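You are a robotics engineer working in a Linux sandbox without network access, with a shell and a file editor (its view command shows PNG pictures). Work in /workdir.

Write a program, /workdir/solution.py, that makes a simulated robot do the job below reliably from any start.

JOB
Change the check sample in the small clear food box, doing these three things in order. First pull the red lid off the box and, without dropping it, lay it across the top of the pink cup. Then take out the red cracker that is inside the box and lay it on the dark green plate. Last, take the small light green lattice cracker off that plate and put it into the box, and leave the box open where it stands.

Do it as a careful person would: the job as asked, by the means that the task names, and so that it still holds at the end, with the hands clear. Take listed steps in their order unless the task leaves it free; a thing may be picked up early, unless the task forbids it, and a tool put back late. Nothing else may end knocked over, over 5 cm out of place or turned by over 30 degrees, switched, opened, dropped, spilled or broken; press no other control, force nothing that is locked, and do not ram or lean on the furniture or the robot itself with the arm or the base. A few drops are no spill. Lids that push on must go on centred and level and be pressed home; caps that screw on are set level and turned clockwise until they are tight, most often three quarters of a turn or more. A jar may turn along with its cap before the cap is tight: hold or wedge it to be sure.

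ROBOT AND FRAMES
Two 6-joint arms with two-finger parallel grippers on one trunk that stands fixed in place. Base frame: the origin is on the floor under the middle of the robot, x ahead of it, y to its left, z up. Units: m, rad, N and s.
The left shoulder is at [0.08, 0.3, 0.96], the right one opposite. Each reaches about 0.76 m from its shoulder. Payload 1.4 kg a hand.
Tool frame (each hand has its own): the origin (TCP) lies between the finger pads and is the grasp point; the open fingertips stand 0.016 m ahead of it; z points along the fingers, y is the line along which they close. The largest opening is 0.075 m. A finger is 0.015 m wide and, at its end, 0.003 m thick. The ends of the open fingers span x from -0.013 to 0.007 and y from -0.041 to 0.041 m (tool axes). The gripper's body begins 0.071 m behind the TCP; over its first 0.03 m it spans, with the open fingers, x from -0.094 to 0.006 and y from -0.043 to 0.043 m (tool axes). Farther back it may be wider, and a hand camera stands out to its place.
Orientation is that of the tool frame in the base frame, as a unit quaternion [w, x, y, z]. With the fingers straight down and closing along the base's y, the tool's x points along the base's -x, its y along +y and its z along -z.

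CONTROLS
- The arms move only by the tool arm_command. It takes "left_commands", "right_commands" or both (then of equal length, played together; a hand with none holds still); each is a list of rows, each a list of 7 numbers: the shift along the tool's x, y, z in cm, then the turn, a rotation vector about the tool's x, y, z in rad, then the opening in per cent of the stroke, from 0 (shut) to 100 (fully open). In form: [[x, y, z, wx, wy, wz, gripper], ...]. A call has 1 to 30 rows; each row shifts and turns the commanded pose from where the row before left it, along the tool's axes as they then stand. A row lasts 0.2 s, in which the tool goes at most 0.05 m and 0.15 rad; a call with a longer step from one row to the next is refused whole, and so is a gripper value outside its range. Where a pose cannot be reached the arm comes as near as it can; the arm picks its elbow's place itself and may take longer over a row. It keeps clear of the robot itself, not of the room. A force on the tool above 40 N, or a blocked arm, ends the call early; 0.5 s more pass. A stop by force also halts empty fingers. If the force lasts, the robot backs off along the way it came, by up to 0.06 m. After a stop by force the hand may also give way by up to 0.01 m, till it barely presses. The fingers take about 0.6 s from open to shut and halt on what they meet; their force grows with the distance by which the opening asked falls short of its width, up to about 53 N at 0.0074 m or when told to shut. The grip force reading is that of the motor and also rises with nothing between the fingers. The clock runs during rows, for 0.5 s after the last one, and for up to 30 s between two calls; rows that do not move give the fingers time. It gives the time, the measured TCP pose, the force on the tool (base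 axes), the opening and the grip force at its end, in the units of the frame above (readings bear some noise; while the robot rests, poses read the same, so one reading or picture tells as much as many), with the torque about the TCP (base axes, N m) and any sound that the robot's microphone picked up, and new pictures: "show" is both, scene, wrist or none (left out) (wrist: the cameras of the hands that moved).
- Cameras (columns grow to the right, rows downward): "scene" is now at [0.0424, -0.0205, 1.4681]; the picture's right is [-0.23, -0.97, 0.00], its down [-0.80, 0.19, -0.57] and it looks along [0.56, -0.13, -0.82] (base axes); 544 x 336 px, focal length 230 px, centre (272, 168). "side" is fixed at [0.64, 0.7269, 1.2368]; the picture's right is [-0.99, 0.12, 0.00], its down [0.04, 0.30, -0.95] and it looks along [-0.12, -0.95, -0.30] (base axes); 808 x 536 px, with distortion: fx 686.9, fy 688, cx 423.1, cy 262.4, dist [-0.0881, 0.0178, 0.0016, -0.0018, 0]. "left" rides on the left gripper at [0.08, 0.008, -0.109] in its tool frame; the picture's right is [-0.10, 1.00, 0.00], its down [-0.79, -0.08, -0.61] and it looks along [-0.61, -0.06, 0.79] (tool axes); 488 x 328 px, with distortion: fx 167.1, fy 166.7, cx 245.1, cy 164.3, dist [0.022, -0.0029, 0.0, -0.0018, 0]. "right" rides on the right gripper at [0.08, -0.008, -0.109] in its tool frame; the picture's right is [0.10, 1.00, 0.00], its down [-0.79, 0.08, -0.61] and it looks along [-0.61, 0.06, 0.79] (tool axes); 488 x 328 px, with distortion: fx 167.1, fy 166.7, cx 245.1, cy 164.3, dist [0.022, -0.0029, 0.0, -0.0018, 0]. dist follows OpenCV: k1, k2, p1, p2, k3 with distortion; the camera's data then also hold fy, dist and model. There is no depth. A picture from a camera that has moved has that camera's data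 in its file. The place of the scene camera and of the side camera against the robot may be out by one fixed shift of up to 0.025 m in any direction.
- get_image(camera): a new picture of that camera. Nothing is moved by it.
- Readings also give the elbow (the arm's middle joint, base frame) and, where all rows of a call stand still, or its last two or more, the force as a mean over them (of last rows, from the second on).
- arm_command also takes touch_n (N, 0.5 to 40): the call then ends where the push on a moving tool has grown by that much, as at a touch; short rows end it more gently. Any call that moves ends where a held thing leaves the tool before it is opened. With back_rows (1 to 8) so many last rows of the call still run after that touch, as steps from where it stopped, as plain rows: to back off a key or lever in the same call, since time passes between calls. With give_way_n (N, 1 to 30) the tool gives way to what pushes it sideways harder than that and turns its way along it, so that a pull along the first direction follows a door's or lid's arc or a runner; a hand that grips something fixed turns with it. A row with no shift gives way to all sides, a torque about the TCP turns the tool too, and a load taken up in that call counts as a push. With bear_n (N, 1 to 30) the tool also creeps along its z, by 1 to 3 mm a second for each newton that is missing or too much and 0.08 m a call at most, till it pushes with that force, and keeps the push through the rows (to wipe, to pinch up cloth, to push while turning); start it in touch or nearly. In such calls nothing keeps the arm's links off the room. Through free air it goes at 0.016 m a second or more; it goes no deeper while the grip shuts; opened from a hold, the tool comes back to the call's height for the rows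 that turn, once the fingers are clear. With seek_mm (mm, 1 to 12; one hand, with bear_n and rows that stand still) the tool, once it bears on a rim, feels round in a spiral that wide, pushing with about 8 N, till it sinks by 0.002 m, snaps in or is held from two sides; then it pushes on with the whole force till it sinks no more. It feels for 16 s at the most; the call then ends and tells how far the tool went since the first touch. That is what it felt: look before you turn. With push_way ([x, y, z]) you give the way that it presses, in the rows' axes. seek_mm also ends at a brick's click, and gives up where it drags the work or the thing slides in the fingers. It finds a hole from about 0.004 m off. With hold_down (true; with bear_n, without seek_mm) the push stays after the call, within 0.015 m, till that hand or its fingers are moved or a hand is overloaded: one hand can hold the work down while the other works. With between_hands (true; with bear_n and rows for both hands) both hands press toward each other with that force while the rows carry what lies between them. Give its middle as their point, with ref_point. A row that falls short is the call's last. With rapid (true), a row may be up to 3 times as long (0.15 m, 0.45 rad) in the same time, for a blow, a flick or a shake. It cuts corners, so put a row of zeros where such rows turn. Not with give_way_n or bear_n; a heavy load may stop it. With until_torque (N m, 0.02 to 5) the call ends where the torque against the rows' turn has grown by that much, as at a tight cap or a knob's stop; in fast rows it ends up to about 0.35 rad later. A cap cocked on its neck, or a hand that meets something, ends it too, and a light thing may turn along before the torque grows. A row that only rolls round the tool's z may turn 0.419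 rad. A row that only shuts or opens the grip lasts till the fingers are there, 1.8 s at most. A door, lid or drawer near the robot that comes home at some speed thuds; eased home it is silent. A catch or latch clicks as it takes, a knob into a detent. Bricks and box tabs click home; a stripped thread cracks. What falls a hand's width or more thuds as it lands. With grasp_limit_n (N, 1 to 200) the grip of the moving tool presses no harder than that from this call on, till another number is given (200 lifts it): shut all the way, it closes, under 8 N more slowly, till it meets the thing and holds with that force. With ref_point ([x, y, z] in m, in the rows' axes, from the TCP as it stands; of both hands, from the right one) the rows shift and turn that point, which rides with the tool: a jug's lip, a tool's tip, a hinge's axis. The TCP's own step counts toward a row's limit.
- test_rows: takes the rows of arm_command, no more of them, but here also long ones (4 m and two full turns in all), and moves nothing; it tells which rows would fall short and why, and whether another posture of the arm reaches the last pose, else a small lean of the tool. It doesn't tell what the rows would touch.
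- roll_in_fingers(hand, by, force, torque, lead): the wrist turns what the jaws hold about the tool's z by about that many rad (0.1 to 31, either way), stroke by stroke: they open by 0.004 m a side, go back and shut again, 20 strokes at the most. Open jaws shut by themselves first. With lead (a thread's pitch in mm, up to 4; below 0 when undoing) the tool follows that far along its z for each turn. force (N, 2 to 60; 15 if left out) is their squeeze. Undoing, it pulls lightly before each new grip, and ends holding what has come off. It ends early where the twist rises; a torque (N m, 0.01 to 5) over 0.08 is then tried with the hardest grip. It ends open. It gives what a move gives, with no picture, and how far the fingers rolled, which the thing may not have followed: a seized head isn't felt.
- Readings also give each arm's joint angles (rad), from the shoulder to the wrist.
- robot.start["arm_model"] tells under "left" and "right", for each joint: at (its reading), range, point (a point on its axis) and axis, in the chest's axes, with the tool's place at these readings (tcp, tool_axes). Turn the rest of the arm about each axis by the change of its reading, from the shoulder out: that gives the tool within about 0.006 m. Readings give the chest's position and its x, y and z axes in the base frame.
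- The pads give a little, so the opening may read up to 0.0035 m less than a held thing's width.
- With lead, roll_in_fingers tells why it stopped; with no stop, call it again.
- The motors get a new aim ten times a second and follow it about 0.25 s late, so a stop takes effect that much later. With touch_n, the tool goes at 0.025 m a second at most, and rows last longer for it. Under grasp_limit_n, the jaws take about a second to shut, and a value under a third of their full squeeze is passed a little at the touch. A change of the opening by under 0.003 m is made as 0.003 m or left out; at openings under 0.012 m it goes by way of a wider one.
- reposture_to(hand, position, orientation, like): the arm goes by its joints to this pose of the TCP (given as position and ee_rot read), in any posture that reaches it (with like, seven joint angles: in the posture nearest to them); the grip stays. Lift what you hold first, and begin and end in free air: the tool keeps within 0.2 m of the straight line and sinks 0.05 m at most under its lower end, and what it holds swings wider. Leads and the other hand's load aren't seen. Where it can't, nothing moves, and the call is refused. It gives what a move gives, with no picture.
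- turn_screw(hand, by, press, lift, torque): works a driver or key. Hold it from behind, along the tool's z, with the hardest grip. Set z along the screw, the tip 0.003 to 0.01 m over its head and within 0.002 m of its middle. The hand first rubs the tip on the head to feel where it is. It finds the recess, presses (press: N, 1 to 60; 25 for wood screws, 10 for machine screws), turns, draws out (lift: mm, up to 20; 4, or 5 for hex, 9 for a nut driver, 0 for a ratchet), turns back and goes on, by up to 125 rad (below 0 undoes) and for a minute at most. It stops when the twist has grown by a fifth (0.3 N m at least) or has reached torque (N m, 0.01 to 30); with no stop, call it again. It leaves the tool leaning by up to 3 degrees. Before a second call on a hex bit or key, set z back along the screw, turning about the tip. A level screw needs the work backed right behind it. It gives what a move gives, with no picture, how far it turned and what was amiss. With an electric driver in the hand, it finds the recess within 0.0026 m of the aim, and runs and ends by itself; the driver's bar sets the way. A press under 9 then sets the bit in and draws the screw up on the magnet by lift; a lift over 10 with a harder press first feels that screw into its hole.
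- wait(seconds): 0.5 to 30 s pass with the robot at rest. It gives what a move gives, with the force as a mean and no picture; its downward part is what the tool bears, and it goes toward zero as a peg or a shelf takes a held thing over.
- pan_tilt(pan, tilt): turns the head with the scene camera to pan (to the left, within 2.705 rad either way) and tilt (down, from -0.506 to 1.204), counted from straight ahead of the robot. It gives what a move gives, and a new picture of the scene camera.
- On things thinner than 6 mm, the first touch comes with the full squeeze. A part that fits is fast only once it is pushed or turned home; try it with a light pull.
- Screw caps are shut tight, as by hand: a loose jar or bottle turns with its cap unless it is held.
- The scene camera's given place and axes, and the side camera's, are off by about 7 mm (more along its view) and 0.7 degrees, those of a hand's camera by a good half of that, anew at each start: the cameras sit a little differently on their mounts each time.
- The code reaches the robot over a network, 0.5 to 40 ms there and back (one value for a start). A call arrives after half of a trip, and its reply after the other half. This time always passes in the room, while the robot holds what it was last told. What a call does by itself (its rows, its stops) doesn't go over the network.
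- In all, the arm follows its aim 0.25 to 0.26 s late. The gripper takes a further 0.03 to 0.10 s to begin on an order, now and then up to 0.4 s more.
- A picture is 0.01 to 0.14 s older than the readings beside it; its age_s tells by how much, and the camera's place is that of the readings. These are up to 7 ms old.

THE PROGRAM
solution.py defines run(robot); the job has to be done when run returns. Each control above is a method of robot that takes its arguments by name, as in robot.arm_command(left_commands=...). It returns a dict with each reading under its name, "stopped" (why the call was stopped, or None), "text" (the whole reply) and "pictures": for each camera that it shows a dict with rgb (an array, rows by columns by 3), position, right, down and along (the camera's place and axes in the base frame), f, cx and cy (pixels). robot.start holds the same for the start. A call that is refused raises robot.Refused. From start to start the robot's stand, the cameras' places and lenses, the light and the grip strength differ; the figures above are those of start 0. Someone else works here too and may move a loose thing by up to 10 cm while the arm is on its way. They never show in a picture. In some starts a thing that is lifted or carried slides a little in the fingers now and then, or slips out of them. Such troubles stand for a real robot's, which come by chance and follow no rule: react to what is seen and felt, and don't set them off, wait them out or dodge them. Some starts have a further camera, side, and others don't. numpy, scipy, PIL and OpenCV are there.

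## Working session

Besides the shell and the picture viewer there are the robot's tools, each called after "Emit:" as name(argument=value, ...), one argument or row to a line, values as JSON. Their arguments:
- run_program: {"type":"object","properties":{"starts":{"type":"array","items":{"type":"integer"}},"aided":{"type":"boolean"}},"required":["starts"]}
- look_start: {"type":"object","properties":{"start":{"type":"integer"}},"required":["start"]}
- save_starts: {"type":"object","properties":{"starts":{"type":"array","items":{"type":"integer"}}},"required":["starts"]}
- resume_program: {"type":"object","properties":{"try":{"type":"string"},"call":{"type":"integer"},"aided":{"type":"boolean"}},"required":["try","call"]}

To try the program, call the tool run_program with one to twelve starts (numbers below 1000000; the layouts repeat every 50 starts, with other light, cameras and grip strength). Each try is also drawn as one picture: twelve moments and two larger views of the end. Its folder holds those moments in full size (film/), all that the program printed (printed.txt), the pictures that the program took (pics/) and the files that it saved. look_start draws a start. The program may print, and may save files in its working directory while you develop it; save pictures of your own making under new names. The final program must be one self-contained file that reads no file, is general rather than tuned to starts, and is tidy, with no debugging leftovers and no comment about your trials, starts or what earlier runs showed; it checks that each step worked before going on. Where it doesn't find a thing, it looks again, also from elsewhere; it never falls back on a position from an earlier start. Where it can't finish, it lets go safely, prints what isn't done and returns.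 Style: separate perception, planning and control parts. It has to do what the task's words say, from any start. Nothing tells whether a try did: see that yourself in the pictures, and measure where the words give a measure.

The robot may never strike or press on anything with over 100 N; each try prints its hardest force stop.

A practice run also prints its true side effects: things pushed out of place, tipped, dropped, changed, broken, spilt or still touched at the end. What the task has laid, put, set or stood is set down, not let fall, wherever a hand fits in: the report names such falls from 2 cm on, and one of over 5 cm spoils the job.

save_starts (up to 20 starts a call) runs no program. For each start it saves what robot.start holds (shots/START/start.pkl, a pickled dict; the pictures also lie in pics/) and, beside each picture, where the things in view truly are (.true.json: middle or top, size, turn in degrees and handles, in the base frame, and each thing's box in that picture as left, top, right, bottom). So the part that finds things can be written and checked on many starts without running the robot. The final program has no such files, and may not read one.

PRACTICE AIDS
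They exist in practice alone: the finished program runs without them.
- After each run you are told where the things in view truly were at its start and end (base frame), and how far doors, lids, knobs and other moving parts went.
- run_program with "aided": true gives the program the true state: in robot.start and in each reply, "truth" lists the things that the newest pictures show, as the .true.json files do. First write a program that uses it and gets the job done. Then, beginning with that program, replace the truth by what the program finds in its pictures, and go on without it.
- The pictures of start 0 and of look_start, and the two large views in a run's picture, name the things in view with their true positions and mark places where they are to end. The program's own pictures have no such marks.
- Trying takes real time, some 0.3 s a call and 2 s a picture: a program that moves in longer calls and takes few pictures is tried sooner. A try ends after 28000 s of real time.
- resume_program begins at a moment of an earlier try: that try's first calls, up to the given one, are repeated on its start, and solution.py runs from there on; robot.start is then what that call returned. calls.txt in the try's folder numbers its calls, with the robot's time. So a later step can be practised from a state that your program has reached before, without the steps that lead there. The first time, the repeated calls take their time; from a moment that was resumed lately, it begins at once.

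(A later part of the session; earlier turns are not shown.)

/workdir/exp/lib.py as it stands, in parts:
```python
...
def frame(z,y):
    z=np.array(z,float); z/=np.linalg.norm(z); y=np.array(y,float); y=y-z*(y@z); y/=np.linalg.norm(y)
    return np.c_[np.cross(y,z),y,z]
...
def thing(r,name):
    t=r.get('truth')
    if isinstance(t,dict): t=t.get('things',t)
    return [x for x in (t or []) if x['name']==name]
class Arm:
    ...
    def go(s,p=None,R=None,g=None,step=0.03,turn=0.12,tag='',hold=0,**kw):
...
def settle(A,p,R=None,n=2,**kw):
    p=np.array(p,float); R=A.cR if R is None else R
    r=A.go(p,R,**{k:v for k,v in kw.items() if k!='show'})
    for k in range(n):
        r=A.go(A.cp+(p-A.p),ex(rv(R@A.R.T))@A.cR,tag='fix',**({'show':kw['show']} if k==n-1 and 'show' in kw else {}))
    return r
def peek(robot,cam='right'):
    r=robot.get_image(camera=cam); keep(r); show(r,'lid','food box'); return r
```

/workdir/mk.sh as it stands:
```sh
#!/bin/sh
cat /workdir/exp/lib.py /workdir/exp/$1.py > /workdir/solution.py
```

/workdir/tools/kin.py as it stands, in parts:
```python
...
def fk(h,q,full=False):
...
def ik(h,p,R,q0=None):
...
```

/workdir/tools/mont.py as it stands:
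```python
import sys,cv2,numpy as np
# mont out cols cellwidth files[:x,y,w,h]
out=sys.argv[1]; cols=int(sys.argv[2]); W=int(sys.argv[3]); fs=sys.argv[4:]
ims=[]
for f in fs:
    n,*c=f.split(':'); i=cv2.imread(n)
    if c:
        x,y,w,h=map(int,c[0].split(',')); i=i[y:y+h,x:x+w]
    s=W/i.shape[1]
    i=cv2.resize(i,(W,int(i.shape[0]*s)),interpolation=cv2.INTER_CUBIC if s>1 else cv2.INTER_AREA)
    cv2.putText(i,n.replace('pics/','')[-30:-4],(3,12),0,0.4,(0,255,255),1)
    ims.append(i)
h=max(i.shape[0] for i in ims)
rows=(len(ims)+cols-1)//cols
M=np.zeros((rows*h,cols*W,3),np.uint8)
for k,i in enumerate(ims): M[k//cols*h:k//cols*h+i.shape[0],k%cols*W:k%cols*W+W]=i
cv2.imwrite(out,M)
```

Emit:
resume_program(
  try="runs/006_start6",
  call=13,
  aided=true,
)

```text
start 6: the program ran to its end; ended at 19 s after 18 calls; force stops 0; side effects: food box/cap is still touched; picture: runs/007_start6/film.png
truly, at the start (base frame, m): food box middle [0.5, 0.03, 0.83], turned 0.0 degrees; cracker middle [0.5, 0.03, 0.812], turned -90.0 degrees; side plate middle [0.51, -0.18, 0.81], turned -90.0 degrees; cracker middle [0.51, -0.18, 0.814], turned -90.0 degrees; marker pen middle [0.63, -0.351, 0.808], turned -90.0 degrees; lid middle [0.5, 0.03, 0.859], turned 0.0 degrees; marker cap middle [0.682, -0.351, 0.809], turned -90.0 degrees; top right chest drawer middle [0.554, -0.194, 0.644], slid to 0.0 (shut 0.0, open 0.343); top left chest drawer middle [0.554, 0.194, 0.644], slid to 0.0 (shut 0.0, open 0.343); dial middle [0.71, -0.3, 0.848], turned to 0.0 degrees (shut 0.0, open 355.0); kitchen timer middle [0.71, -0.3, 0.817], turned -90.0 degrees; plastic cup middle [0.66, -0.05, 0.85], turned -90.0 degrees; tumbler middle [0.78, 0.33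, 0.846], turned -90.0 degrees; dish cloth middle [0.582, 0.638, 0.801], its own corners [[0.478, 0.747, 0.801], [0.472, 0.54, 0.801], [0.681, 0.533, 0.801], [0.686, 0.74, 0.802]], 100% lying open
truly, at the end (base frame, m): food box middle [0.499, 0.028, 0.841], turned -2.0 degrees; cracker middle [0.499, 0.029, 0.823], turned -93.0 degrees; side plate middle [0.51, -0.18, 0.81], turned -90.0 degrees; cracker middle [0.51, -0.18, 0.814], turned -90.0 degrees; lid middle [0.499, 0.023, 0.87], turned -2.0 degrees; plastic cup middle [0.66, -0.05, 0.85], turned -90.0 degrees; top left chest drawer middle [0.554, 0.194, 0.644], slid to 0.0 (shut 0.0, open 0.343); tumbler middle [0.78, 0.33, 0.846], turned -90.0 degrees; top right chest drawer middle [0.554, -0.194, 0.644], slid to 0.0 (shut 0.0, open 0.343); dial middle [0.71, -0.3, 0.848], turned to 0.0 degrees (shut 0.0, open 355.0); kitchen timer middle [0.71, -0.3, 0.817], turned -90.0 degrees; marker pen middle [0.63, -0.351, 0.808], turned -90.0 degrees
truly, parts that move: top right chest drawer slides from 0 (shut) to 343 (open) mm: 0 at the start, 0 to 0 on the way, 0 at the end; top left chest drawer slides from 0 (shut) to 343 (open) mm: 0 at the start, 0 to 0 on the way, 0 at the end; dial turns from 0 (shut) to 355 (open) degrees: 0 at the start, 0 to 0 on the way, 0 at the end; middle left chest drawer slides from 0 (shut) to 343 (open) mm: 0 at the start, 0 to 0 on the way, 0 at the end
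.1051 0.8593] d(mm) [-0.2 -0.1 -7.7] rot [-0.   0.2  0. ] F [ 4.5 -0.1 -2.4] w 0.038 gf 0.1 stop None
      lid [0.5, 0.03, 0.859] yaw 0.0 tilt 0 [0.851, 0.868]
      food box [0.5, 0.03, 0.83] yaw 0.0 tilt 0 [0.8, 0.861]
[3] left  t=13.8 cmd [0.5301 0.0992 0.867 ] got [0.53   0.1005 0.86  ] d(mm) [-0.1  1.3 -7. ] rot [0.1 0.7 0.1] F [ 3.6  1.4 -1.8] w 0.038 gf 0.1 stop None
      lid [0.5, 0.026, 0.859] yaw -2.0 tilt 0 [0.851, 0.868]
      food box [0.5, 0.026, 0.83] yaw -2.0 tilt 0 [0.8, 0.861]
[5] left  t=14.5 cmd [0.5301 0.0932 0.867 ] got [0.5285 0.0936 0.8604] d(mm) [-1.6  0.4 -6.6] rot [ 0.1  0.7 -0.3] F [-0.6  0.7 -0.1] w 0.038 gf 0.0 stop None
      lid [0.499, 0.023, 0.859] yaw -3.0 tilt 0 [0.851, 0.868]
      food box [0.499, 0.023, 0.83] yaw -3.0 tilt 0 [0.8, 0.861]
[7] left  t=15.3 cmd [0.5301 0.0872 0.867 ] got [0.5278 0.0866 0.8622] d(mm) [-2.3 -0.6 -4.8] rot [-0.1  0.5 -0.6] F [0.3 0.8 0.5] w 0.038 gf 0.0 stop None
      lid [0.499, 0.023, 0.859] yaw -3.0 tilt 0 [0.851, 0.868]
      food box [0.499, 0.023, 0.83] yaw -3.0 tilt 0 [0.8, 0.861]
[9] left  t=16.8 cmd [0.5301 0.0872 0.867 ] got [0.5288 0.0857 0.8721] d(mm) [-1.3 -1.5  5.1] rot [-0.7  0.3 -0.8] F [-1.   0.6  1.8] w 0.0163 gf 56.9 stop None
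      lid [0.5, 0.024, 0.861] yaw -3.0 tilt 2 [0.85, 0.872]
      food box [0.5, 0.025, 0.832] yaw -3.0 tilt 2 [0.799, 0.864]
[11] left  t=17.5 cmd [0.5301 0.0872 0.879 ] got [0.5281 0.0859 0.876 ] d(mm) [-2.  -1.3 -3. ] rot [-0.5  1.2 -0.6] F [ 4.9 -1.4 -2.5] w 0.0159 gf 57.1 stop None
      lid [0.499, 0.023, 0.862] yaw -2.0 tilt 5 [0.85, 0.874]
      food box [0.499, 0.026, 0.833] yaw -2.0 tilt 5 [0.799, 0.867]
[13] left  t=18.2 cmd [0.5301 0.0872 0.891 ] got [0.528  0.0858 0.8809] d(mm) [ -2.1  -1.4 -10.1] rot [-0.1  1.3 -0.5] F [ 5.3 -0.6 -2.8] w 0.0158 gf 57.6 stop None
      lid [0.499, 0.023, 0.864] yaw -2.0 tilt 8 [0.849, 0.879]
      food box [0.499, 0.027, 0.835] yaw -2.0 tilt 8 [0.799, 0.871]
[15] left  t=18.9 cmd [0.5301 0.0872 0.903 ] got [0.5282 0.0859 0.8883] d(mm) [ -1.9  -1.3 -14.7] rot [0.6 1.4 0.1] F [ 8.1  0.5 -5.1] w 0.0158 gf 57.1 stop None
      lid [0.499, 0.023, 0.87] yaw -2.0 tilt 9 [0.854, 0.886]
      food box [0.499, 0.028, 0.841] yaw -2.0 tilt 9 [0.804, 0.878]
      lid [0.499, 0.023, 0.87] yaw -2.0 tilt 9 [0.854, 0.886]
      food box [0.499, 0.028, 0.841] yaw -2.0 tilt 9 [0.804, 0.878]
      lid [0.499, 0.023, 0.87] yaw -2.0 tilt 9 [0.854, 0.886]
      food box [0.499, 0.028, 0.841] yaw -2.0 tilt 9 [0.804, 0.878]
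```

```bash
cd /workdir; ls runs/007_start6/pics/*.png | tr '\n' ' '; python3 tools/mont.py view/a.png 2 700 runs/006_start6/pics/010_right.png:180,120,130,100 $(ls runs/007_start6/pics/*right.png | sed -n '6p;9p' | sed 's/$/:180,120,130,100/')  $(ls runs/007_start6/pics/*left.png | tail -1)
```

```text
runs/007_start6/pics/016_side.png runs/007_start6/pics/018_right.png runs/007_start6/pics/020_right.png runs/007_start6/pics/022_right.png runs/007_start6/pics/025_right.png runs/007_start6/pics/026_left.png runs/007_start6/pics/027_right.png runs/007_start6/pics/029_right.png runs/007_start6/pics/031_right.png runs/007_start6/pics/033_right.png runs/007_start6/pics/034_left.png runs/007_start6/pics/035_side.png 
```

View /workdir/view/a.png

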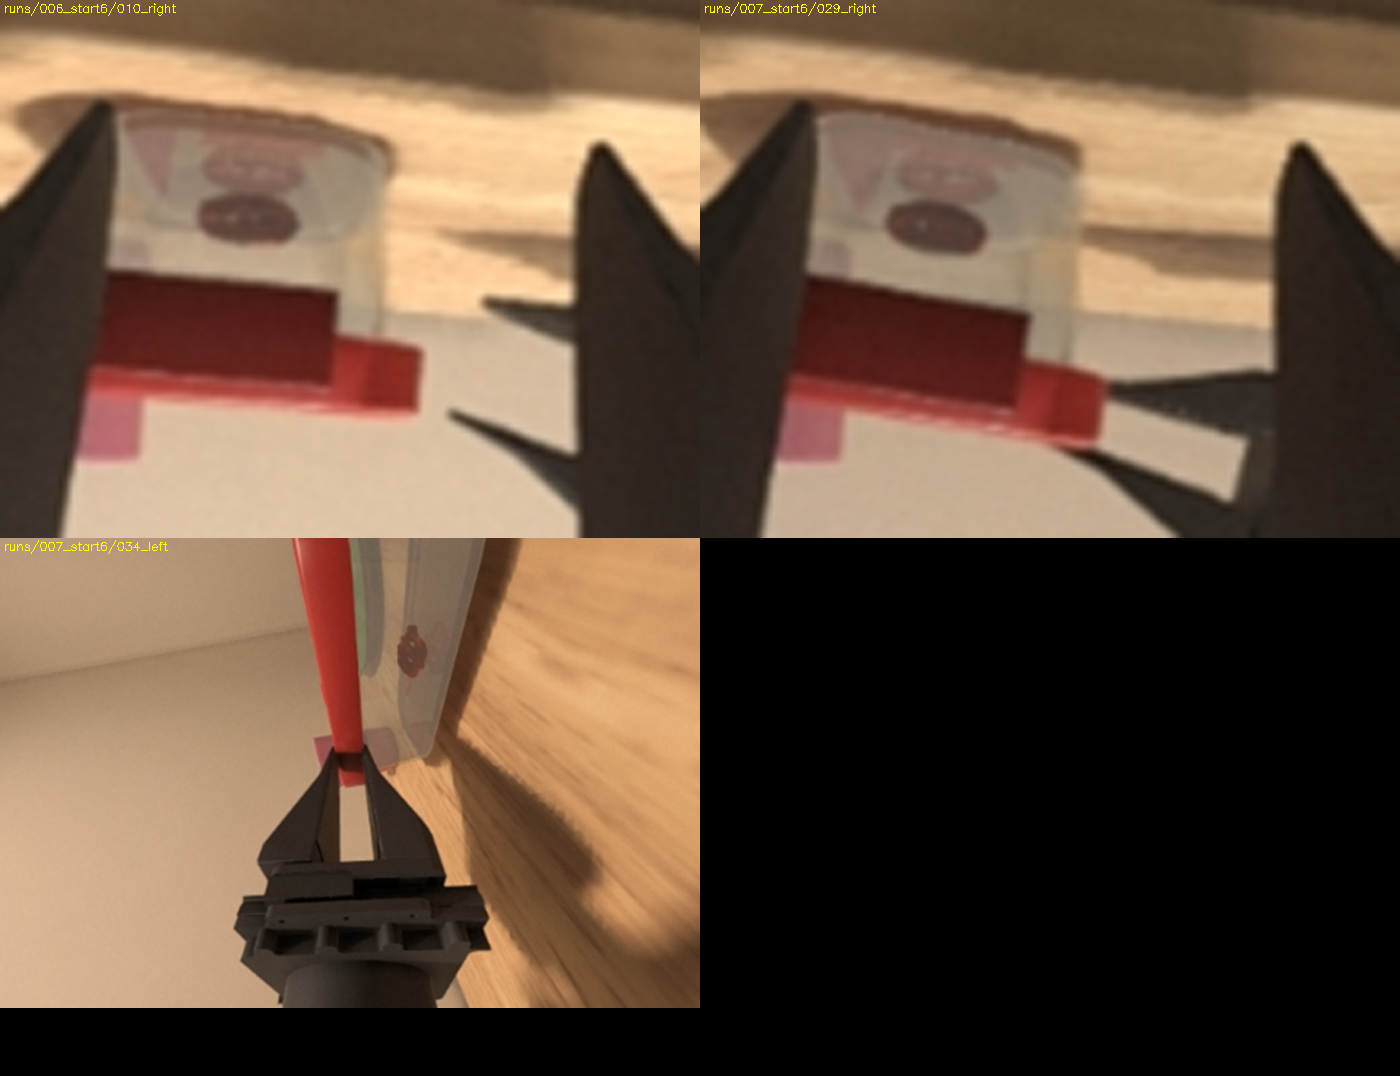

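```bash
cd /workdir; cat runs/007_start6/calls.txt | tr '\n' ';'; cat > exp/e4.py <<'E'
def run(robot):
    L=Arm(robot,'left'); Rr=Arm(robot,'right')
    L.g=0
    Rr.go(Rr.cp+[0,0,0.06],g=0)
    settle(Rr,[0.44,0.015,0.90],n=1)
    Rr.go([0.44,0.015,0.86],step=0.005); peek(robot)
    Rr.go(Rr.cp+[0,0,-0.03],step=0.005); peek(robot)
    Rr.go(Rr.cp+[0,0,-0.02],step=0.005); peek(robot)
    for k in range(5):
        L.go(L.cp+[0,0,0.015],step=0.005); print(L.r['right_contact_force']); peek(robot,'left')
    peek(robot,'side')
E
./mk.sh e4
```

```text
1 1.9 s arm_command;2 4.1 s arm_command;3 5.2 s arm_command;4 7.1 s arm_command;5 8.8 s arm_command;6 9.5 s arm_command;7 10.2 s arm_command;8 10.2 s get_image;9 10.9 s arm_command;10 11.7 s arm_command;11 12.4 s arm_command;12 12.4 s get_image;13 12.4 s get_image;14 13.1 s arm_command;15 13.1 s get_image;16 13.8 s arm_command;17 13.8 s get_image;18 14.5 s arm_command;19 14.5 s get_image;20 15.3 s arm_command;21 15.3 s get_image;22 16.8 s arm_command;23 16.8 s get_image;24 17.5 s arm_command;25 17.5 s get_image;26 18.2 s arm_command;27 18.2 s get_image;28 18.9 s arm_command;29 18.9 s get_image;30 19.0 s get_image;31 19.0 s get_image;
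```

Emit:
resume_program(
  try="runs/007_start6",
  call=23,
  aided=true,
)

```text
start 6: the program ran to its end; ended at 31 s after 20 calls; force stops 0; side effects: food box/cap is still touched; picture: runs/008_start6/film.png
truly, at the start (base frame, m): food box middle [0.5, 0.03, 0.83], turned 0.0 degrees; cracker middle [0.5, 0.03, 0.812], turned -90.0 degrees; side plate middle [0.51, -0.18, 0.81], turned -90.0 degrees; cracker middle [0.51, -0.18, 0.814], turned -90.0 degrees; marker pen middle [0.63, -0.351, 0.808], turned -90.0 degrees; lid middle [0.5, 0.03, 0.859], turned 0.0 degrees; marker cap middle [0.682, -0.351, 0.809], turned -90.0 degrees; top right chest drawer middle [0.554, -0.194, 0.644], slid to 0.0 (shut 0.0, open 0.343); top left chest drawer middle [0.554, 0.194, 0.644], slid to 0.0 (shut 0.0, open 0.343); dial middle [0.71, -0.3, 0.848], turned to 0.0 degrees (shut 0.0, open 355.0); kitchen timer middle [0.71, -0.3, 0.817], turned -90.0 degrees; plastic cup middle [0.66, -0.05, 0.85], turned -90.0 degrees; tumbler middle [0.78, 0.33, 0.846], turned -90.0 degrees; dish cloth middle [0.582, 0.638, 0.801], its own corners [[0.478, 0.747, 0.801], [0.472, 0.54, 0.801], [0.681, 0.533, 0.801], [0.686, 0.74, 0.802]], 100% lying open
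truly, at the end (base frame, m): food box middle [0.499, 0.027, 0.836], turned 1.0 degrees; cracker middle [0.498, 0.029, 0.818], turned -90.0 degrees; side plate middle [0.51, -0.18, 0.81], turned -90.0 degrees; cracker middle [0.51, -0.18, 0.814], turned -90.0 degrees; lid middle [0.499, 0.022, 0.865], turned 1.0 degrees; plastic cup middle [0.66, -0.05, 0.85], turned -90.0 degrees; top left chest drawer middle [0.554, 0.194, 0.644], slid to 0.0 (shut 0.0, open 0.343); top right chest drawer middle [0.554, -0.194, 0.644], slid to 0.0 (shut 0.0, open 0.343); tumbler middle [0.78, 0.33, 0.846], turned -90.0 degrees; dial middle [0.71, -0.3, 0.848], turned to 0.0 degrees (shut 0.0, open 355.0); kitchen timer middle [0.71, -0.3, 0.817], turned -90.0 degrees; marker pen middle [0.63, -0.351, 0.808], turned -90.0 degrees; marker cap middle [0.682, -0.351, 0.809], turned -90.0 degrees
truly, parts that move: top right chest drawer slides from 0 (shut) to 343 (open) mm: 0 at the start, 0 to 0 on the way, 0 at the end; top left chest drawer slides from 0 (shut) to 343 (open) mm: 0 at the start, 0 to 0 on the way, 0 at the end; dial turns from 0 (shut) to 355 (open) degrees: 0 at the start, 0 to 0 on the way, 0 at the end; middle left chest drawer slides from 0 (shut) to 343 (open) mm: 0 at the start, 0 to 0 on the way, 0 at the end
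.1 cmd [0.44  0.015 0.86 ] got [0.4549 0.0278 0.8896] d(mm) [14.9 12.8 29.6] rot [ 3.2 -4.8 -0.3] F [0.  1.4 7.6] w 0.0 gf 38.5 stop None
      lid [0.5, 0.024, 0.861] yaw -2.0 tilt 2 [0.85, 0.871]
      food box [0.5, 0.025, 0.832] yaw -2.0 tilt 2 [0.8, 0.864]
[6] right  t=23.8 cmd [0.44  0.015 0.83 ] got [0.4738 0.0417 0.8882] d(mm) [33.8 26.7 58.2] rot [ 8.2 -9.8 -1.2] F [ 0.1 -0.7  9.3] w 0.0 gf 37.9 stop None
      lid [0.5, 0.024, 0.861] yaw -2.0 tilt 2 [0.85, 0.871]
      food box [0.5, 0.025, 0.832] yaw -2.0 tilt 2 [0.8, 0.864]
[8] right  t=25.1 cmd [0.44  0.015 0.81 ] got [0.4833 0.051  0.8869] d(mm) [43.3 36.  76.9] rot [ 11.  -12.8  -1.6] F [ 0.   0.5 12.2] w 0.0 gf 38.2 stop None
      lid [0.5, 0.024, 0.861] yaw -2.0 tilt 2 [0.85, 0.871]
      food box [0.5, 0.025, 0.832] yaw -2.0 tilt 2 [0.8, 0.863]
[10] left  t=26.2 cmd [0.5289 0.0859 0.8869] got [0.5289 0.0864 0.8723] d(mm) [  0.    0.5 -14.6] rot [0.3 1.  0.4] F [ 4.3 -1.2 -3.5] w 0.0163 gf 57.2 stop None
[-1.0, 0.1, 11.1]
      lid [0.5, 0.024, 0.861] yaw -2.0 tilt 2 [0.851, 0.871]
      food box [0.5, 0.025, 0.831] yaw -2.0 tilt 2 [0.8, 0.863]
[12] left  t=27.3 cmd [0.5289 0.0859 0.9019] got [0.5278 0.0861 0.8749] d(mm) [ -1.1   0.2 -27. ] rot [1.4 1.4 0.8] F [ 7.  -1.1 -8. ] w 0.0164 gf 57.2 stop None
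[-0.4, -0.2, 11.9]
      lid [0.499, 0.024, 0.861] yaw -1.0 tilt 3 [0.85, 0.872]
      food box [0.499, 0.025, 0.832] yaw -1.0 tilt 3 [0.8, 0.864]
[14] left  t=28.5 cmd [0.5289 0.0859 0.9169] got [0.5276 0.0857 0.8779] d(mm) [ -1.3  -0.2 -39. ] rot [2.6 1.7 1.3] F [ 5.3  0.1 -8.8] w 0.0164 gf 57.0 stop None
[-0.9, -0.6, 11.3]
      lid [0.499, 0.022, 0.862] yaw -1.0 tilt 4 [0.85, 0.874]
      food box [0.499, 0.024, 0.833] yaw -1.0 tilt 4 [0.799, 0.866]
[16] left  t=29.6 cmd [0.5289 0.0859 0.9319] got [0.5272 0.0857 0.8814] d(mm) [ -1.7  -0.2 -50.5] rot [3.8 2.4 2.1] F [ 5.3 -0.7 -9.9] w 0.0163 gf 56.7 stop None
[0.2, -0.2, 12.2]
      lid [0.499, 0.022, 0.863] yaw 0.0 tilt 6 [0.849, 0.876]
      food box [0.499, 0.025, 0.834] yaw 0.0 tilt 6 [0.799, 0.869]
[18] left  t=30.7 cmd [0.5289 0.0859 0.9469] got [0.5269 0.0867 0.8867] d(mm) [ -2.    0.8 -60.2] rot [4.7 2.9 2.4] F [  0.3   0.5 -12.1] w 0.0159 gf 57.1 stop None
[0.0, -2.6, 12.0]
      lid [0.499, 0.022, 0.865] yaw 1.0 tilt 9 [0.848, 0.881]
      food box [0.499, 0.027, 0.836] yaw 1.0 tilt 9 [0.798, 0.874]
      lid [0.499, 0.022, 0.865] yaw 1.0 tilt 9 [0.848, 0.881]
      food box [0.499, 0.027, 0.836] yaw 1.0 tilt 9 [0.798, 0.874]
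```

```bash
cd /workdir; cat >> tools/kin.py <<'E'
IDX=[0,1,3,4,5,6]
def jac(h,q):
    p,R=fk(h,q); J=np.zeros((6,6))
    for c,k in enumerate(IDX):
        d=np.array(q,float); d[k]+=1e-5; a,b=fk(h,d)
        J[:,c]=np.r_[a-p,Ro.from_matrix(b@R.T).as_rotvec()]/1e-5
    return J
def qR(q): return Ro.from_quat([q[1],q[2],q[3],q[0]]).as_matrix()
E
python3 - <<'E'
import sys; sys.path.insert(0,'/workdir/tools')
from kin import *
import re
np.set_printoptions(precision=3,suppress=True,linewidth=200)
LOG=pickle.load(open('/workdir/runs/008_start6/log.pkl','rb'))
for l in open('/workdir/runs/008_start6/printed.txt'):
    m=re.match(r'\[(\d+)\] (\w+).*cmd \[(.*?)\].*rot \[(.*?)\]',l)
    if not m: continue
    r=LOG[int(m[1])-1]; h=m[2]; cp=np.array(m[3].split(),float); dr=np.radians(np.array(m[4].split(),float))
    R=qR(r[h+'_ee_rot']); cR=Ro.from_rotvec(-dr).as_matrix()@R
    q=np.array(r[h+'_joint angles']); qc,e,mm=ik(h,cp,cR,q); q2,_,_=ik(h,np.array(r[h+'_position']),R,q)
    J=jac(h,q); tau=J.T@np.r_[r[h+'_contact_force'],r[h+'_moment']]
    print(h,'dq',(q2-qc)[IDX],'tau',tau,'K',np.round(tau/(q2-qc)[IDX]), (fk(h,q)[0]-r[h+'_position'])*1e3)
E
```

```text
right dq [-0.003  0.023  0.01  -0.012 -0.002 -0.002] tau [-0.188  0.826  0.71   0.187 -0.043  0.053] K [ 71.  36.  72. -16.  19. -23.] [-0.406 -0.051 -0.009]
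right dq [ 0.002 -0.001  0.014  0.001  0.008  0.004] tau [-0.397  0.83   2.137  1.403  0.198 -0.152] K [-240. -878.  150. 1225.   26.  -41.] [-0.188  0.352  0.686]
right dq [ 0.001  0.     0.014 -0.002  0.003  0.001] tau [-0.59   0.745  2.027  1.369  0.271 -0.209] K [-990. 2650.  142. -811.   89. -250.] [-0.307 -0.151 -0.899]
right dq [ 0.004 -0.028 -0.028 -0.046  0.024 -0.009] tau [ 0.613 -3.711 -2.928 -1.074  0.156 -0.003] K [171. 133. 104.  23.   7.   0.] [-0.194  0.298 -0.445]
right dq [-0.002 -0.051 -0.044 -0.129  0.032 -0.005] tau [-0.254 -4.653 -3.242 -1.216  0.489 -0.066] K [109.  91.  74.   9.  15.  14.] [-0.192 -0.188 -0.304]
right dq [-0.001 -0.067 -0.053 -0.174  0.041 -0.003] tau [ 0.292 -6.478 -4.759 -2.042  0.406  0.069] K [-363.   97.   89.   12.   10.  -26.] [ 0.423 -0.018  0.182]
left dq [-0.001  0.033 -0.002 -0.015  0.007  0.002] tau [-0.307  1.171 -0.256 -0.172  0.546 -0.045] K [406.  36. 154.  12.  76. -29.] [-0.372 -0.079  0.178]
left dq [ 0.001  0.048  0.003  0.     0.025 -0.027] tau [-0.85   2.935  0.126 -0.228  1.383 -0.395] K [-619.   61.   36. -894.   55.   15.] [0.236 0.411 0.246]
left dq [ 0.004  0.062  0.008  0.014  0.046 -0.054] tau [-1.065  3.39   0.703 -0.148  1.338 -0.559] K [-277.   54.   90.  -11.   29.   10.] [-0.093 -0.396  0.181]
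left dq [ 0.006  0.072  0.021  0.017  0.071 -0.067] tau [-0.769  3.889  0.973 -0.131  1.627 -0.644] K [-134.   54.   46.   -8.   23.   10.] [-0.152  0.031  0.117]
left dq [ 0.005  0.082  0.027  0.03   0.084 -0.088] tau [-0.088  5.265  2.801  0.409  1.214 -0.891] K [-17.  64. 103.  13.  14.  10.] [ 0.113 -0.184  0.98 ]
```

```bash
cd /workdir; cat > exp/e5.py <<'E'
def run(robot):
    L=Arm(robot,'left'); Rr=Arm(robot,'right')
    b=np.array(thing(robot.start,'lid')[0]['centre'])
    S=frame((0.2,-1,-.2),(0,0,-1))
    L.go(b+[0,0.2,0.05],frame((0,-1,-1),(0,0,-1)),g=50)
    r=settle(L,b+[-0.02,0.13,0.01],S,tag='side',show='wrist')
    O=frame((1,0,-1),(0,1,0))
    Rr.go([0.30,-0.15,0.93],O)
    O=frame((1,0,-.2),(0,1,0))
    Rr.go([b[0]-0.15,b[1],0.90],O)
    r=settle(Rr,[b[0]-0.14,b[1],0.835],O,show='wrist')
    r=settle(Rr,[b[0]-0.11,b[1],0.83],O,show='wrist')
    peek(robot,'left'); peek(robot,'side')
E
./mk.sh e5
```

```text
(no output)
```

Emit:
run_program(
  starts=[6],
  aided=true,
)

```text
start 6: the program ran to its end; ended at 14 s after 14 calls; force stops 0; side effects: none; picture: runs/009_start6/film.png
truly, at the start (base frame, m): food box middle [0.5, 0.03, 0.83], turned 0.0 degrees; cracker middle [0.5, 0.03, 0.812], turned -90.0 degrees; side plate middle [0.51, -0.18, 0.81], turned -90.0 degrees; cracker middle [0.51, -0.18, 0.814], turned -90.0 degrees; marker pen middle [0.63, -0.351, 0.808], turned -90.0 degrees; lid middle [0.5, 0.03, 0.859], turned 0.0 degrees; marker cap middle [0.682, -0.351, 0.809], turned -90.0 degrees; top right chest drawer middle [0.554, -0.194, 0.644], slid to 0.0 (shut 0.0, open 0.343); top left chest drawer middle [0.554, 0.194, 0.644], slid to 0.0 (shut 0.0, open 0.343); dial middle [0.71, -0.3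, 0.848], turned to 0.0 degrees (shut 0.0, open 355.0); kitchen timer middle [0.71, -0.3, 0.817], turned -90.0 degrees; plastic cup middle [0.66, -0.05, 0.85], turned -90.0 degrees; tumbler middle [0.78, 0.33, 0.846], turned -90.0 degrees; dish cloth middle [0.582, 0.638, 0.801], its own corners [[0.478, 0.747, 0.801], [0.472, 0.54, 0.801], [0.681, 0.533, 0.801], [0.686, 0.74, 0.802]], 100% lying open
truly, at the end (base frame, m): food box middle [0.5, 0.03, 0.83], turned 0.0 degrees; cracker middle [0.5, 0.03, 0.812], turned -90.0 degrees; side plate middle [0.51, -0.18, 0.81], turned -90.0 degrees; cracker middle [0.51, -0.18, 0.814], turned -90.0 degrees; lid middle [0.5, 0.03, 0.859], turned 0.0 degrees; top left chest drawer middle [0.554, 0.194, 0.644], slid to 0.0 (shut 0.0, open 0.343); plastic cup middle [0.66, -0.05, 0.85], turned -90.0 degrees; top right chest drawer middle [0.554, -0.194, 0.644], slid to 0.0 (shut 0.0, open 0.343); tumbler middle [0.78, 0.33, 0.846], turned -90.0 degrees; marker pen middle [0.63, -0.351, 0.808], turned -90.0 degrees
truly, parts that move: top right chest drawer slides from 0 (shut) to 343 (open) mm: 0 at the start, 0 to 0 on the way, 0 at the end; top left chest drawer slides from 0 (shut) to 343 (open) mm: 0 at the start, 0 to 0 on the way, 0 at the end; dial turns from 0 (shut) to 355 (open) degrees: 0 at the start, 0 to 0 on the way, 0 at the end; middle left chest drawer slides from 0 (shut) to 343 (open) mm: 0 at the start, 0 to 0 on the way, 0 at the end
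[1] left  t=2.0 cmd [0.5   0.23  0.909] got [0.4994 0.23   0.9119] d(mm) [-0.6  0.   2.9] rot [ 0.4 -0.4 -0.2] F [ 0.9 -0.2  0.8] w 0.038 gf 0.0 stop None
[2] left side t=3.8 cmd [0.48  0.16  0.869] got [0.4806 0.1617 0.862 ] d(mm) [ 0.6  1.7 -7. ] rot [0.4 0.8 0.4] F [ 4.1  2.1 -1.1] w 0.038 gf 0.0 stop None
[3] left fix t=4.5 cmd [0.4794 0.1583 0.876 ] got [0.479  0.1598 0.8683] d(mm) [-0.4  1.5 -7.7] rot [0.7 0.9 0.5] F [ 5.7  1.5 -4.4] w 0.038 gf 0.0 stop None
[4] left fix t=5.2 cmd [0.4804 0.1585 0.8767] got [0.4811 0.1598 0.8709] d(mm) [ 0.7  1.3 -5.8] rot [0.3 0.8 0.4] F [-1.2 -1.2  0.8] w 0.038 gf 0.1 stop None
[5] right  t=7.1 cmd [ 0.3  -0.15  0.93] got [ 0.3003 -0.1492  0.9302] d(mm) [0.3 0.8 0.2] rot [-0.2  0.5  0.2] F [2.5 2.8 1.7] w 0.075 gf 0.2 stop None
[6] right  t=9.1 cmd [0.35 0.03 0.9 ] got [0.3498 0.0271 0.8999] d(mm) [-0.2 -2.9 -0.1] rot [ 0.2  0.5 -0. ] F [-0.9 -3.2  3.3] w 0.075 gf 0.0 stop None
[7] right  t=10.2 cmd [0.36  0.03  0.835] got [0.3578 0.0271 0.8362] d(mm) [-2.2 -2.9  1.2] rot [ 0.1  0.1 -0.2] F [-2.2 -2.2  2. ] w 0.075 gf 0.1 stop None
[8] right fix t=10.9 cmd [0.3622 0.0329 0.8338] got [0.3604 0.0315 0.8363] d(mm) [-1.8 -1.4  2.5] rot [ 0.1  0.  -0.2] F [-2.3 -1.8  2. ] w 0.075 gf 0.1 stop None
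[9] right fix t=11.6 cmd [0.3618 0.0314 0.8325] got [0.3605 0.0312 0.835 ] d(mm) [-1.3 -0.2  2.5] rot [ 0.2 -0.1 -0.1] F [-1.1 -0.8  1.6] w 0.075 gf 0.1 stop None
[10] right  t=12.4 cmd [0.39 0.03 0.83] got [0.3882 0.0286 0.8316] d(mm) [-1.8 -1.4  1.6] rot [ 0.1 -0.   0.1] F [-3.3 -3.5  4.4] w 0.075 gf 0.0 stop None
[11] right fix t=13.1 cmd [0.3918 0.0314 0.8284] got [0.3896 0.0308 0.83  ] d(mm) [-2.2 -0.6  1.6] rot [ 0.2 -0.1  0.1] F [-1.2 -1.6  2. ] w 0.075 gf 0.2 stop None
[12] right fix t=13.8 cmd [0.3922 0.0306 0.8284] got [0.3898 0.0306 0.8301] d(mm) [-2.4  0.   1.7] rot [ 0.3 -0.1  0.2] F [-1.9 -1.1  2. ] w 0.075 gf 0.1 stop None
      lid [0.5, 0.03, 0.859] yaw 0.0 tilt 0 [0.851, 0.868]
      food box [0.5, 0.03, 0.83] yaw 0.0 tilt 0 [0.8, 0.861]
      lid [0.5, 0.03, 0.859] yaw 0.0 tilt 0 [0.851, 0.868]
      food box [0.5, 0.03, 0.83] yaw 0.0 tilt 0 [0.8, 0.861]
```

```bash
cd /workdir; ls runs/009_start6/pics/*.png | tr '\n' ' '; python3 tools/mont.py view/a.png 2 700 $(ls runs/009_start6/pics/*.png | tail -4)
```

```text
runs/009_start6/pics/000_left.png runs/009_start6/pics/000_right.png runs/009_start6/pics/000_scene.png runs/009_start6/pics/000_side.png runs/009_start6/pics/004_left.png runs/009_start6/pics/011_right.png runs/009_start6/pics/014_right.png runs/009_start6/pics/015_left.png runs/009_start6/pics/016_side.png 
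```

View /workdir/view/a.png

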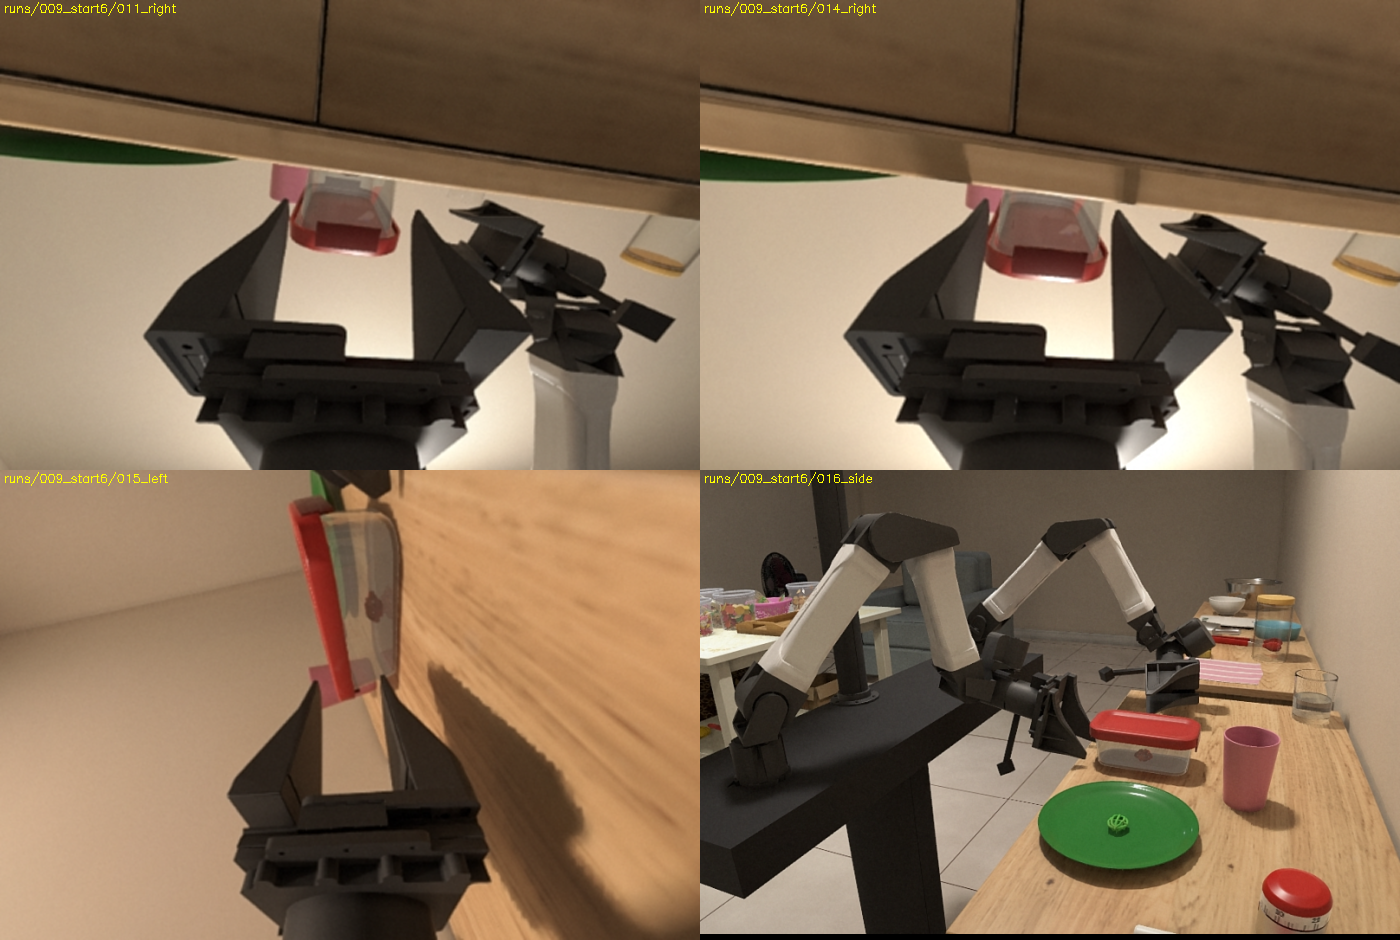

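```bash
cd /workdir; cat > exp/e6.py <<'E'
def run(robot):
    L=Arm(robot,'left'); Rr=Arm(robot,'right')
    Rr.go(Rr.cp+[0.015,0,-0.004],step=0.005); peek(robot)
    for k in range(4):
        Rr.go(Rr.cp+[0.007,0,0],step=0.003); peek(robot)
    peek(robot,'left')
    Rr.go(g=0,hold=3); peek(robot);peek(robot,'left');peek(robot,'side')
E
./mk.sh e6
```

```text
(no output)
```

Emit:
resume_program(
  try="runs/009_start6",
  call=14,
  aided=true,
)

```text
start 6: the program ran to its end; ended at 21 s after 15 calls; force stops 0; side effects: food box was pushed out of place; picture: runs/010_start6/film.png
truly, at the start (base frame, m): food box middle [0.5, 0.03, 0.83], turned 0.0 degrees; cracker middle [0.5, 0.03, 0.812], turned -90.0 degrees; side plate middle [0.51, -0.18, 0.81], turned -90.0 degrees; cracker middle [0.51, -0.18, 0.814], turned -90.0 degrees; marker pen middle [0.63, -0.351, 0.808], turned -90.0 degrees; lid middle [0.5, 0.03, 0.859], turned 0.0 degrees; marker cap middle [0.682, -0.351, 0.809], turned -90.0 degrees; top right chest drawer middle [0.554, -0.194, 0.644], slid to 0.0 (shut 0.0, open 0.343); top left chest drawer middle [0.554, 0.194, 0.644], slid to 0.0 (shut 0.0, open 0.343); dial middle [0.71, -0.3, 0.848], turned to 0.0 degrees (shut 0.0, open 355.0); kitchen timer middle [0.71, -0.3, 0.817], turned -90.0 degrees; plastic cup middle [0.66, -0.05, 0.85], turned -90.0 degrees; tumbler middle [0.78, 0.33, 0.846], turned -90.0 degrees; dish cloth middle [0.582, 0.638, 0.801], its own corners [[0.478, 0.747, 0.801], [0.472, 0.54, 0.801], [0.681, 0.533, 0.801], [0.686, 0.74, 0.802]], 100% lying open
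truly, at the end (base frame, m): food box middle [0.567, 0.051, 0.83], turned 32.0 degrees; cracker middle [0.548, 0.034, 0.812], turned -68.0 degrees; side plate middle [0.51, -0.18, 0.81], turned -90.0 degrees; cracker middle [0.51, -0.18, 0.814], turned -90.0 degrees; lid middle [0.567, 0.051, 0.859], turned 32.0 degrees; plastic cup middle [0.66, -0.05, 0.85], turned -90.0 degrees; top left chest drawer middle [0.554, 0.194, 0.644], slid to 0.0 (shut 0.0, open 0.343); top right chest drawer middle [0.554, -0.194, 0.644], slid to 0.0 (shut 0.0, open 0.343); tumbler middle [0.78, 0.33, 0.846], turned -90.0 degrees; marker pen middle [0.63, -0.351, 0.808], turned -90.0 degrees; kitchen timer middle [0.71, -0.3, 0.817], turned -90.0 degrees; dial middle [0.71, -0.3, 0.848], turned to 0.0 degrees (shut 0.0, open 355.0); middle left chest drawer middle [0.554, 0.194, 0.419], slid to 0.0 (shut 0.0, open 0.343); marker cap middle [0.682, -0.351, 0.809], turned -90.0 degrees
truly, parts that move: top right chest drawer slides from 0 (shut) to 343 (open) mm: 0 at the start, 0 to 0 on the way, 0 at the end; top left chest drawer slides from 0 (shut) to 343 (open) mm: 0 at the start, 0 to 0 on the way, 0 at the end; dial turns from 0 (shut) to 355 (open) degrees: 0 at the start, 0 to 0 on the way, 0 at the end; middle left chest drawer slides from 0 (shut) to 343 (open) mm: 0 at the start, 0 to 0 on the way, 0 at the end
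[1] right  t=15.1 cmd [0.4047 0.0306 0.8261] got [0.405  0.0294 0.8266] d(mm) [ 0.3 -1.2  0.5] rot [-0.3  0.  -0.2] F [-2.1 -1.8  2.9] w 0.075 gf 0.1 stop None
      lid [0.5, 0.03, 0.859] yaw 0.0 tilt 0 [0.851, 0.868]
      food box [0.5, 0.03, 0.83] yaw 0.0 tilt 0 [0.8, 0.861]
[3] right  t=16.2 cmd [0.4117 0.0306 0.8261] got [0.4124 0.0298 0.8268] d(mm) [ 0.7 -0.8  0.7] rot [-0.1  0.  -0.2] F [-2.4 -1.   2.2] w 0.075 gf 0.0 stop None
      lid [0.5, 0.03, 0.859] yaw 0.0 tilt 0 [0.851, 0.868]
      food box [0.5, 0.03, 0.83] yaw 0.0 tilt 0 [0.8, 0.861]
[5] right  t=17.4 cmd [0.4187 0.0306 0.8261] got [0.4195 0.0305 0.8277] d(mm) [ 0.8 -0.1  1.6] rot [ 0.1 -0.2 -0.2] F [-1.8 -3.3  2.9] w 0.075 gf 0.1 stop None
      lid [0.5, 0.03, 0.859] yaw 0.0 tilt 0 [0.851, 0.868]
      food box [0.5, 0.03, 0.83] yaw 0.0 tilt 0 [0.8, 0.861]
[7] right  t=18.5 cmd [0.4257 0.0306 0.8261] got [0.4251 0.0318 0.8274] d(mm) [-0.6  1.2  1.3] rot [ 0.2 -0.1  0.1] F [-3.4 -2.4  2.7] w 0.075 gf 0.0 stop None
      lid [0.502, 0.029, 0.859] yaw 0.0 tilt 0 [0.851, 0.868]
      food box [0.502, 0.029, 0.83] yaw 0.0 tilt 0 [0.8, 0.861]
[9] right  t=19.6 cmd [0.4327 0.0306 0.8261] got [0.4328 0.0313 0.8282] d(mm) [0.1 0.7 2.1] rot [ 0.4 -0.2 -0.1] F [-2.9 -2.6  1.2] w 0.075 gf 0.1 stop None
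      lid [0.509, 0.028, 0.859] yaw -1.0 tilt 0 [0.851, 0.868]
      food box [0.509, 0.028, 0.83] yaw -1.0 tilt 0 [0.8, 0.861]
      lid [0.509, 0.028, 0.859] yaw -1.0 tilt 0 [0.851, 0.868]
      food box [0.509, 0.028, 0.83] yaw -1.0 tilt 0 [0.8, 0.861]
[12] right  t=21.1 cmd [0.4327 0.0306 0.8261] got [0.4348 0.031  0.8281] d(mm) [2.1 0.4 2. ] rot [ 0.2 -0.2 -0. ] F [-0.7  0.2  0.9] w 0.0 gf 39.7 stop None
      lid [0.567, 0.051, 0.859] yaw 32.0 tilt 0 [0.851, 0.868]
      food box [0.567, 0.051, 0.83] yaw 32.0 tilt 0 [0.8, 0.861]
      lid [0.567, 0.051, 0.859] yaw 32.0 tilt 0 [0.851, 0.868]
      food box [0.567, 0.051, 0.83] yaw 32.0 tilt 0 [0.8, 0.861]
      lid [0.567, 0.051, 0.859] yaw 32.0 tilt 0 [0.851, 0.868]
      food box [0.567, 0.051, 0.83] yaw 32.0 tilt 0 [0.8, 0.861]
```

```bash
cd /workdir; R=$(ls -d runs/* | tail -1); python3 tools/mont.py view/a.png 3 480 $(ls $R/pics/*right.png | tail -6| sed 's/$/:160,90,170,130/') $(ls $R/pics/*left.png | tail -2 | sed 's/$/:160,0,170,130/') $(ls $R/pics/*side.png | tail -1 | sed 's/$/:380,230,210,160/')
```

```text
(no output)
```

View /workdir/view/a.png

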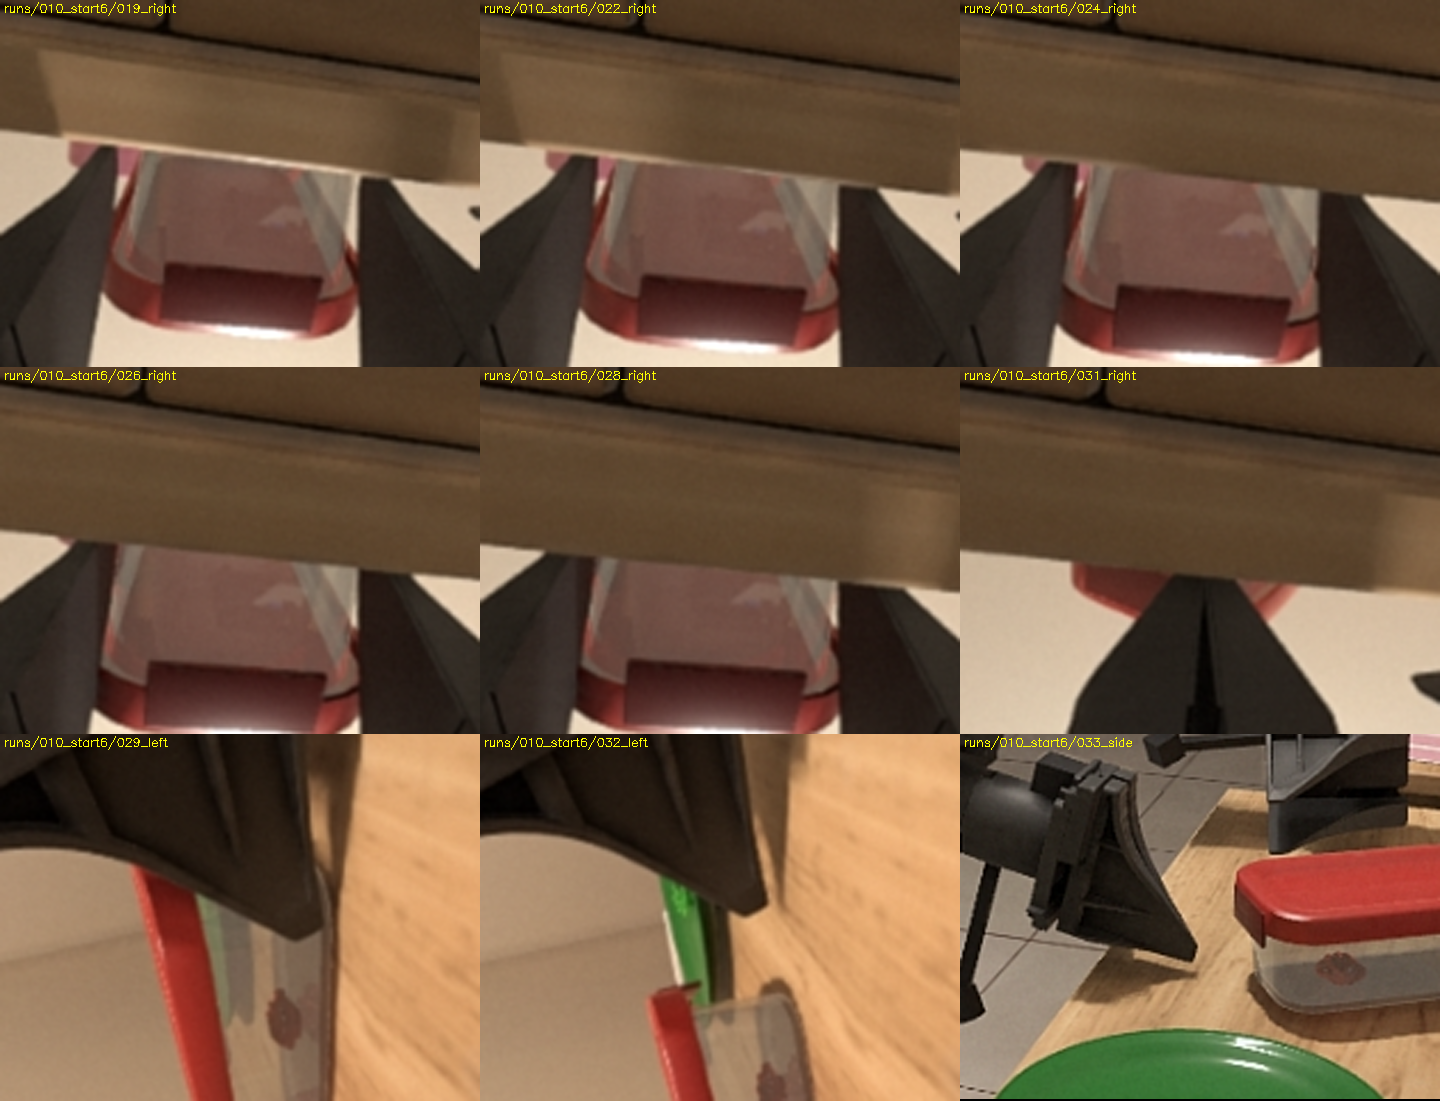

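```bash
cd /workdir; cat > exp/e7.py <<'E'
def run(robot):
    L=Arm(robot,'left'); Rr=Arm(robot,'right')
    b=np.array(thing(robot.start,'lid')[0]['centre'])
    S=frame((0,-1,-.36),(0,0,-1))
    L.go(b+[0,0.2,0.05],frame((0,-1,-1),(0,0,-1)),g=0)
    y=b[1]
    for z,half in ((0.875,0.049),(0.852,0.04),(0.840,0.038),(0.828,0.036)):
        settle(L,[b[0],y+0.09,z],S,n=2)
        L.go(L.cp+[0,-0.09+half+0.015-0.008,0],step=0.003)
        r=peek(robot,'left'); c=thing(r,'lid')[0]['centre']; y=c[1]
        print('== z',L.p[2],'tcp-centre',L.p[1]-y)
        L.go(L.cp+[0,0.03,0])
    L.go(L.cp+[0,0.05,0.02])
    O=frame((1,0,-1),(0,1,0))
    Rr.go([0.30,-0.15,0.93],O,g=0)
    O=frame((1,0,-.2),(0,1,0))
    x=c[0]
    Rr.go([x-0.15,y,0.90],O)
    for z,half in ((0.868,0.085),(0.826,0.073),(0.818,0.072)):
        settle(Rr,[x-0.125,y,z],O,n=2)
        Rr.go(Rr.cp+[0.125-half-0.016+0.008,0,0],step=0.003)
        r=peek(robot,'left'); c=thing(r,'lid')[0]['centre']; x=c[0]; y=c[1]
        print('== z',Rr.p[2],'tcp-centre',Rr.p[0]-x)
        Rr.go(Rr.cp+[-0.03,0,0])
E
./mk.sh e7
```

```text
(no output)
```

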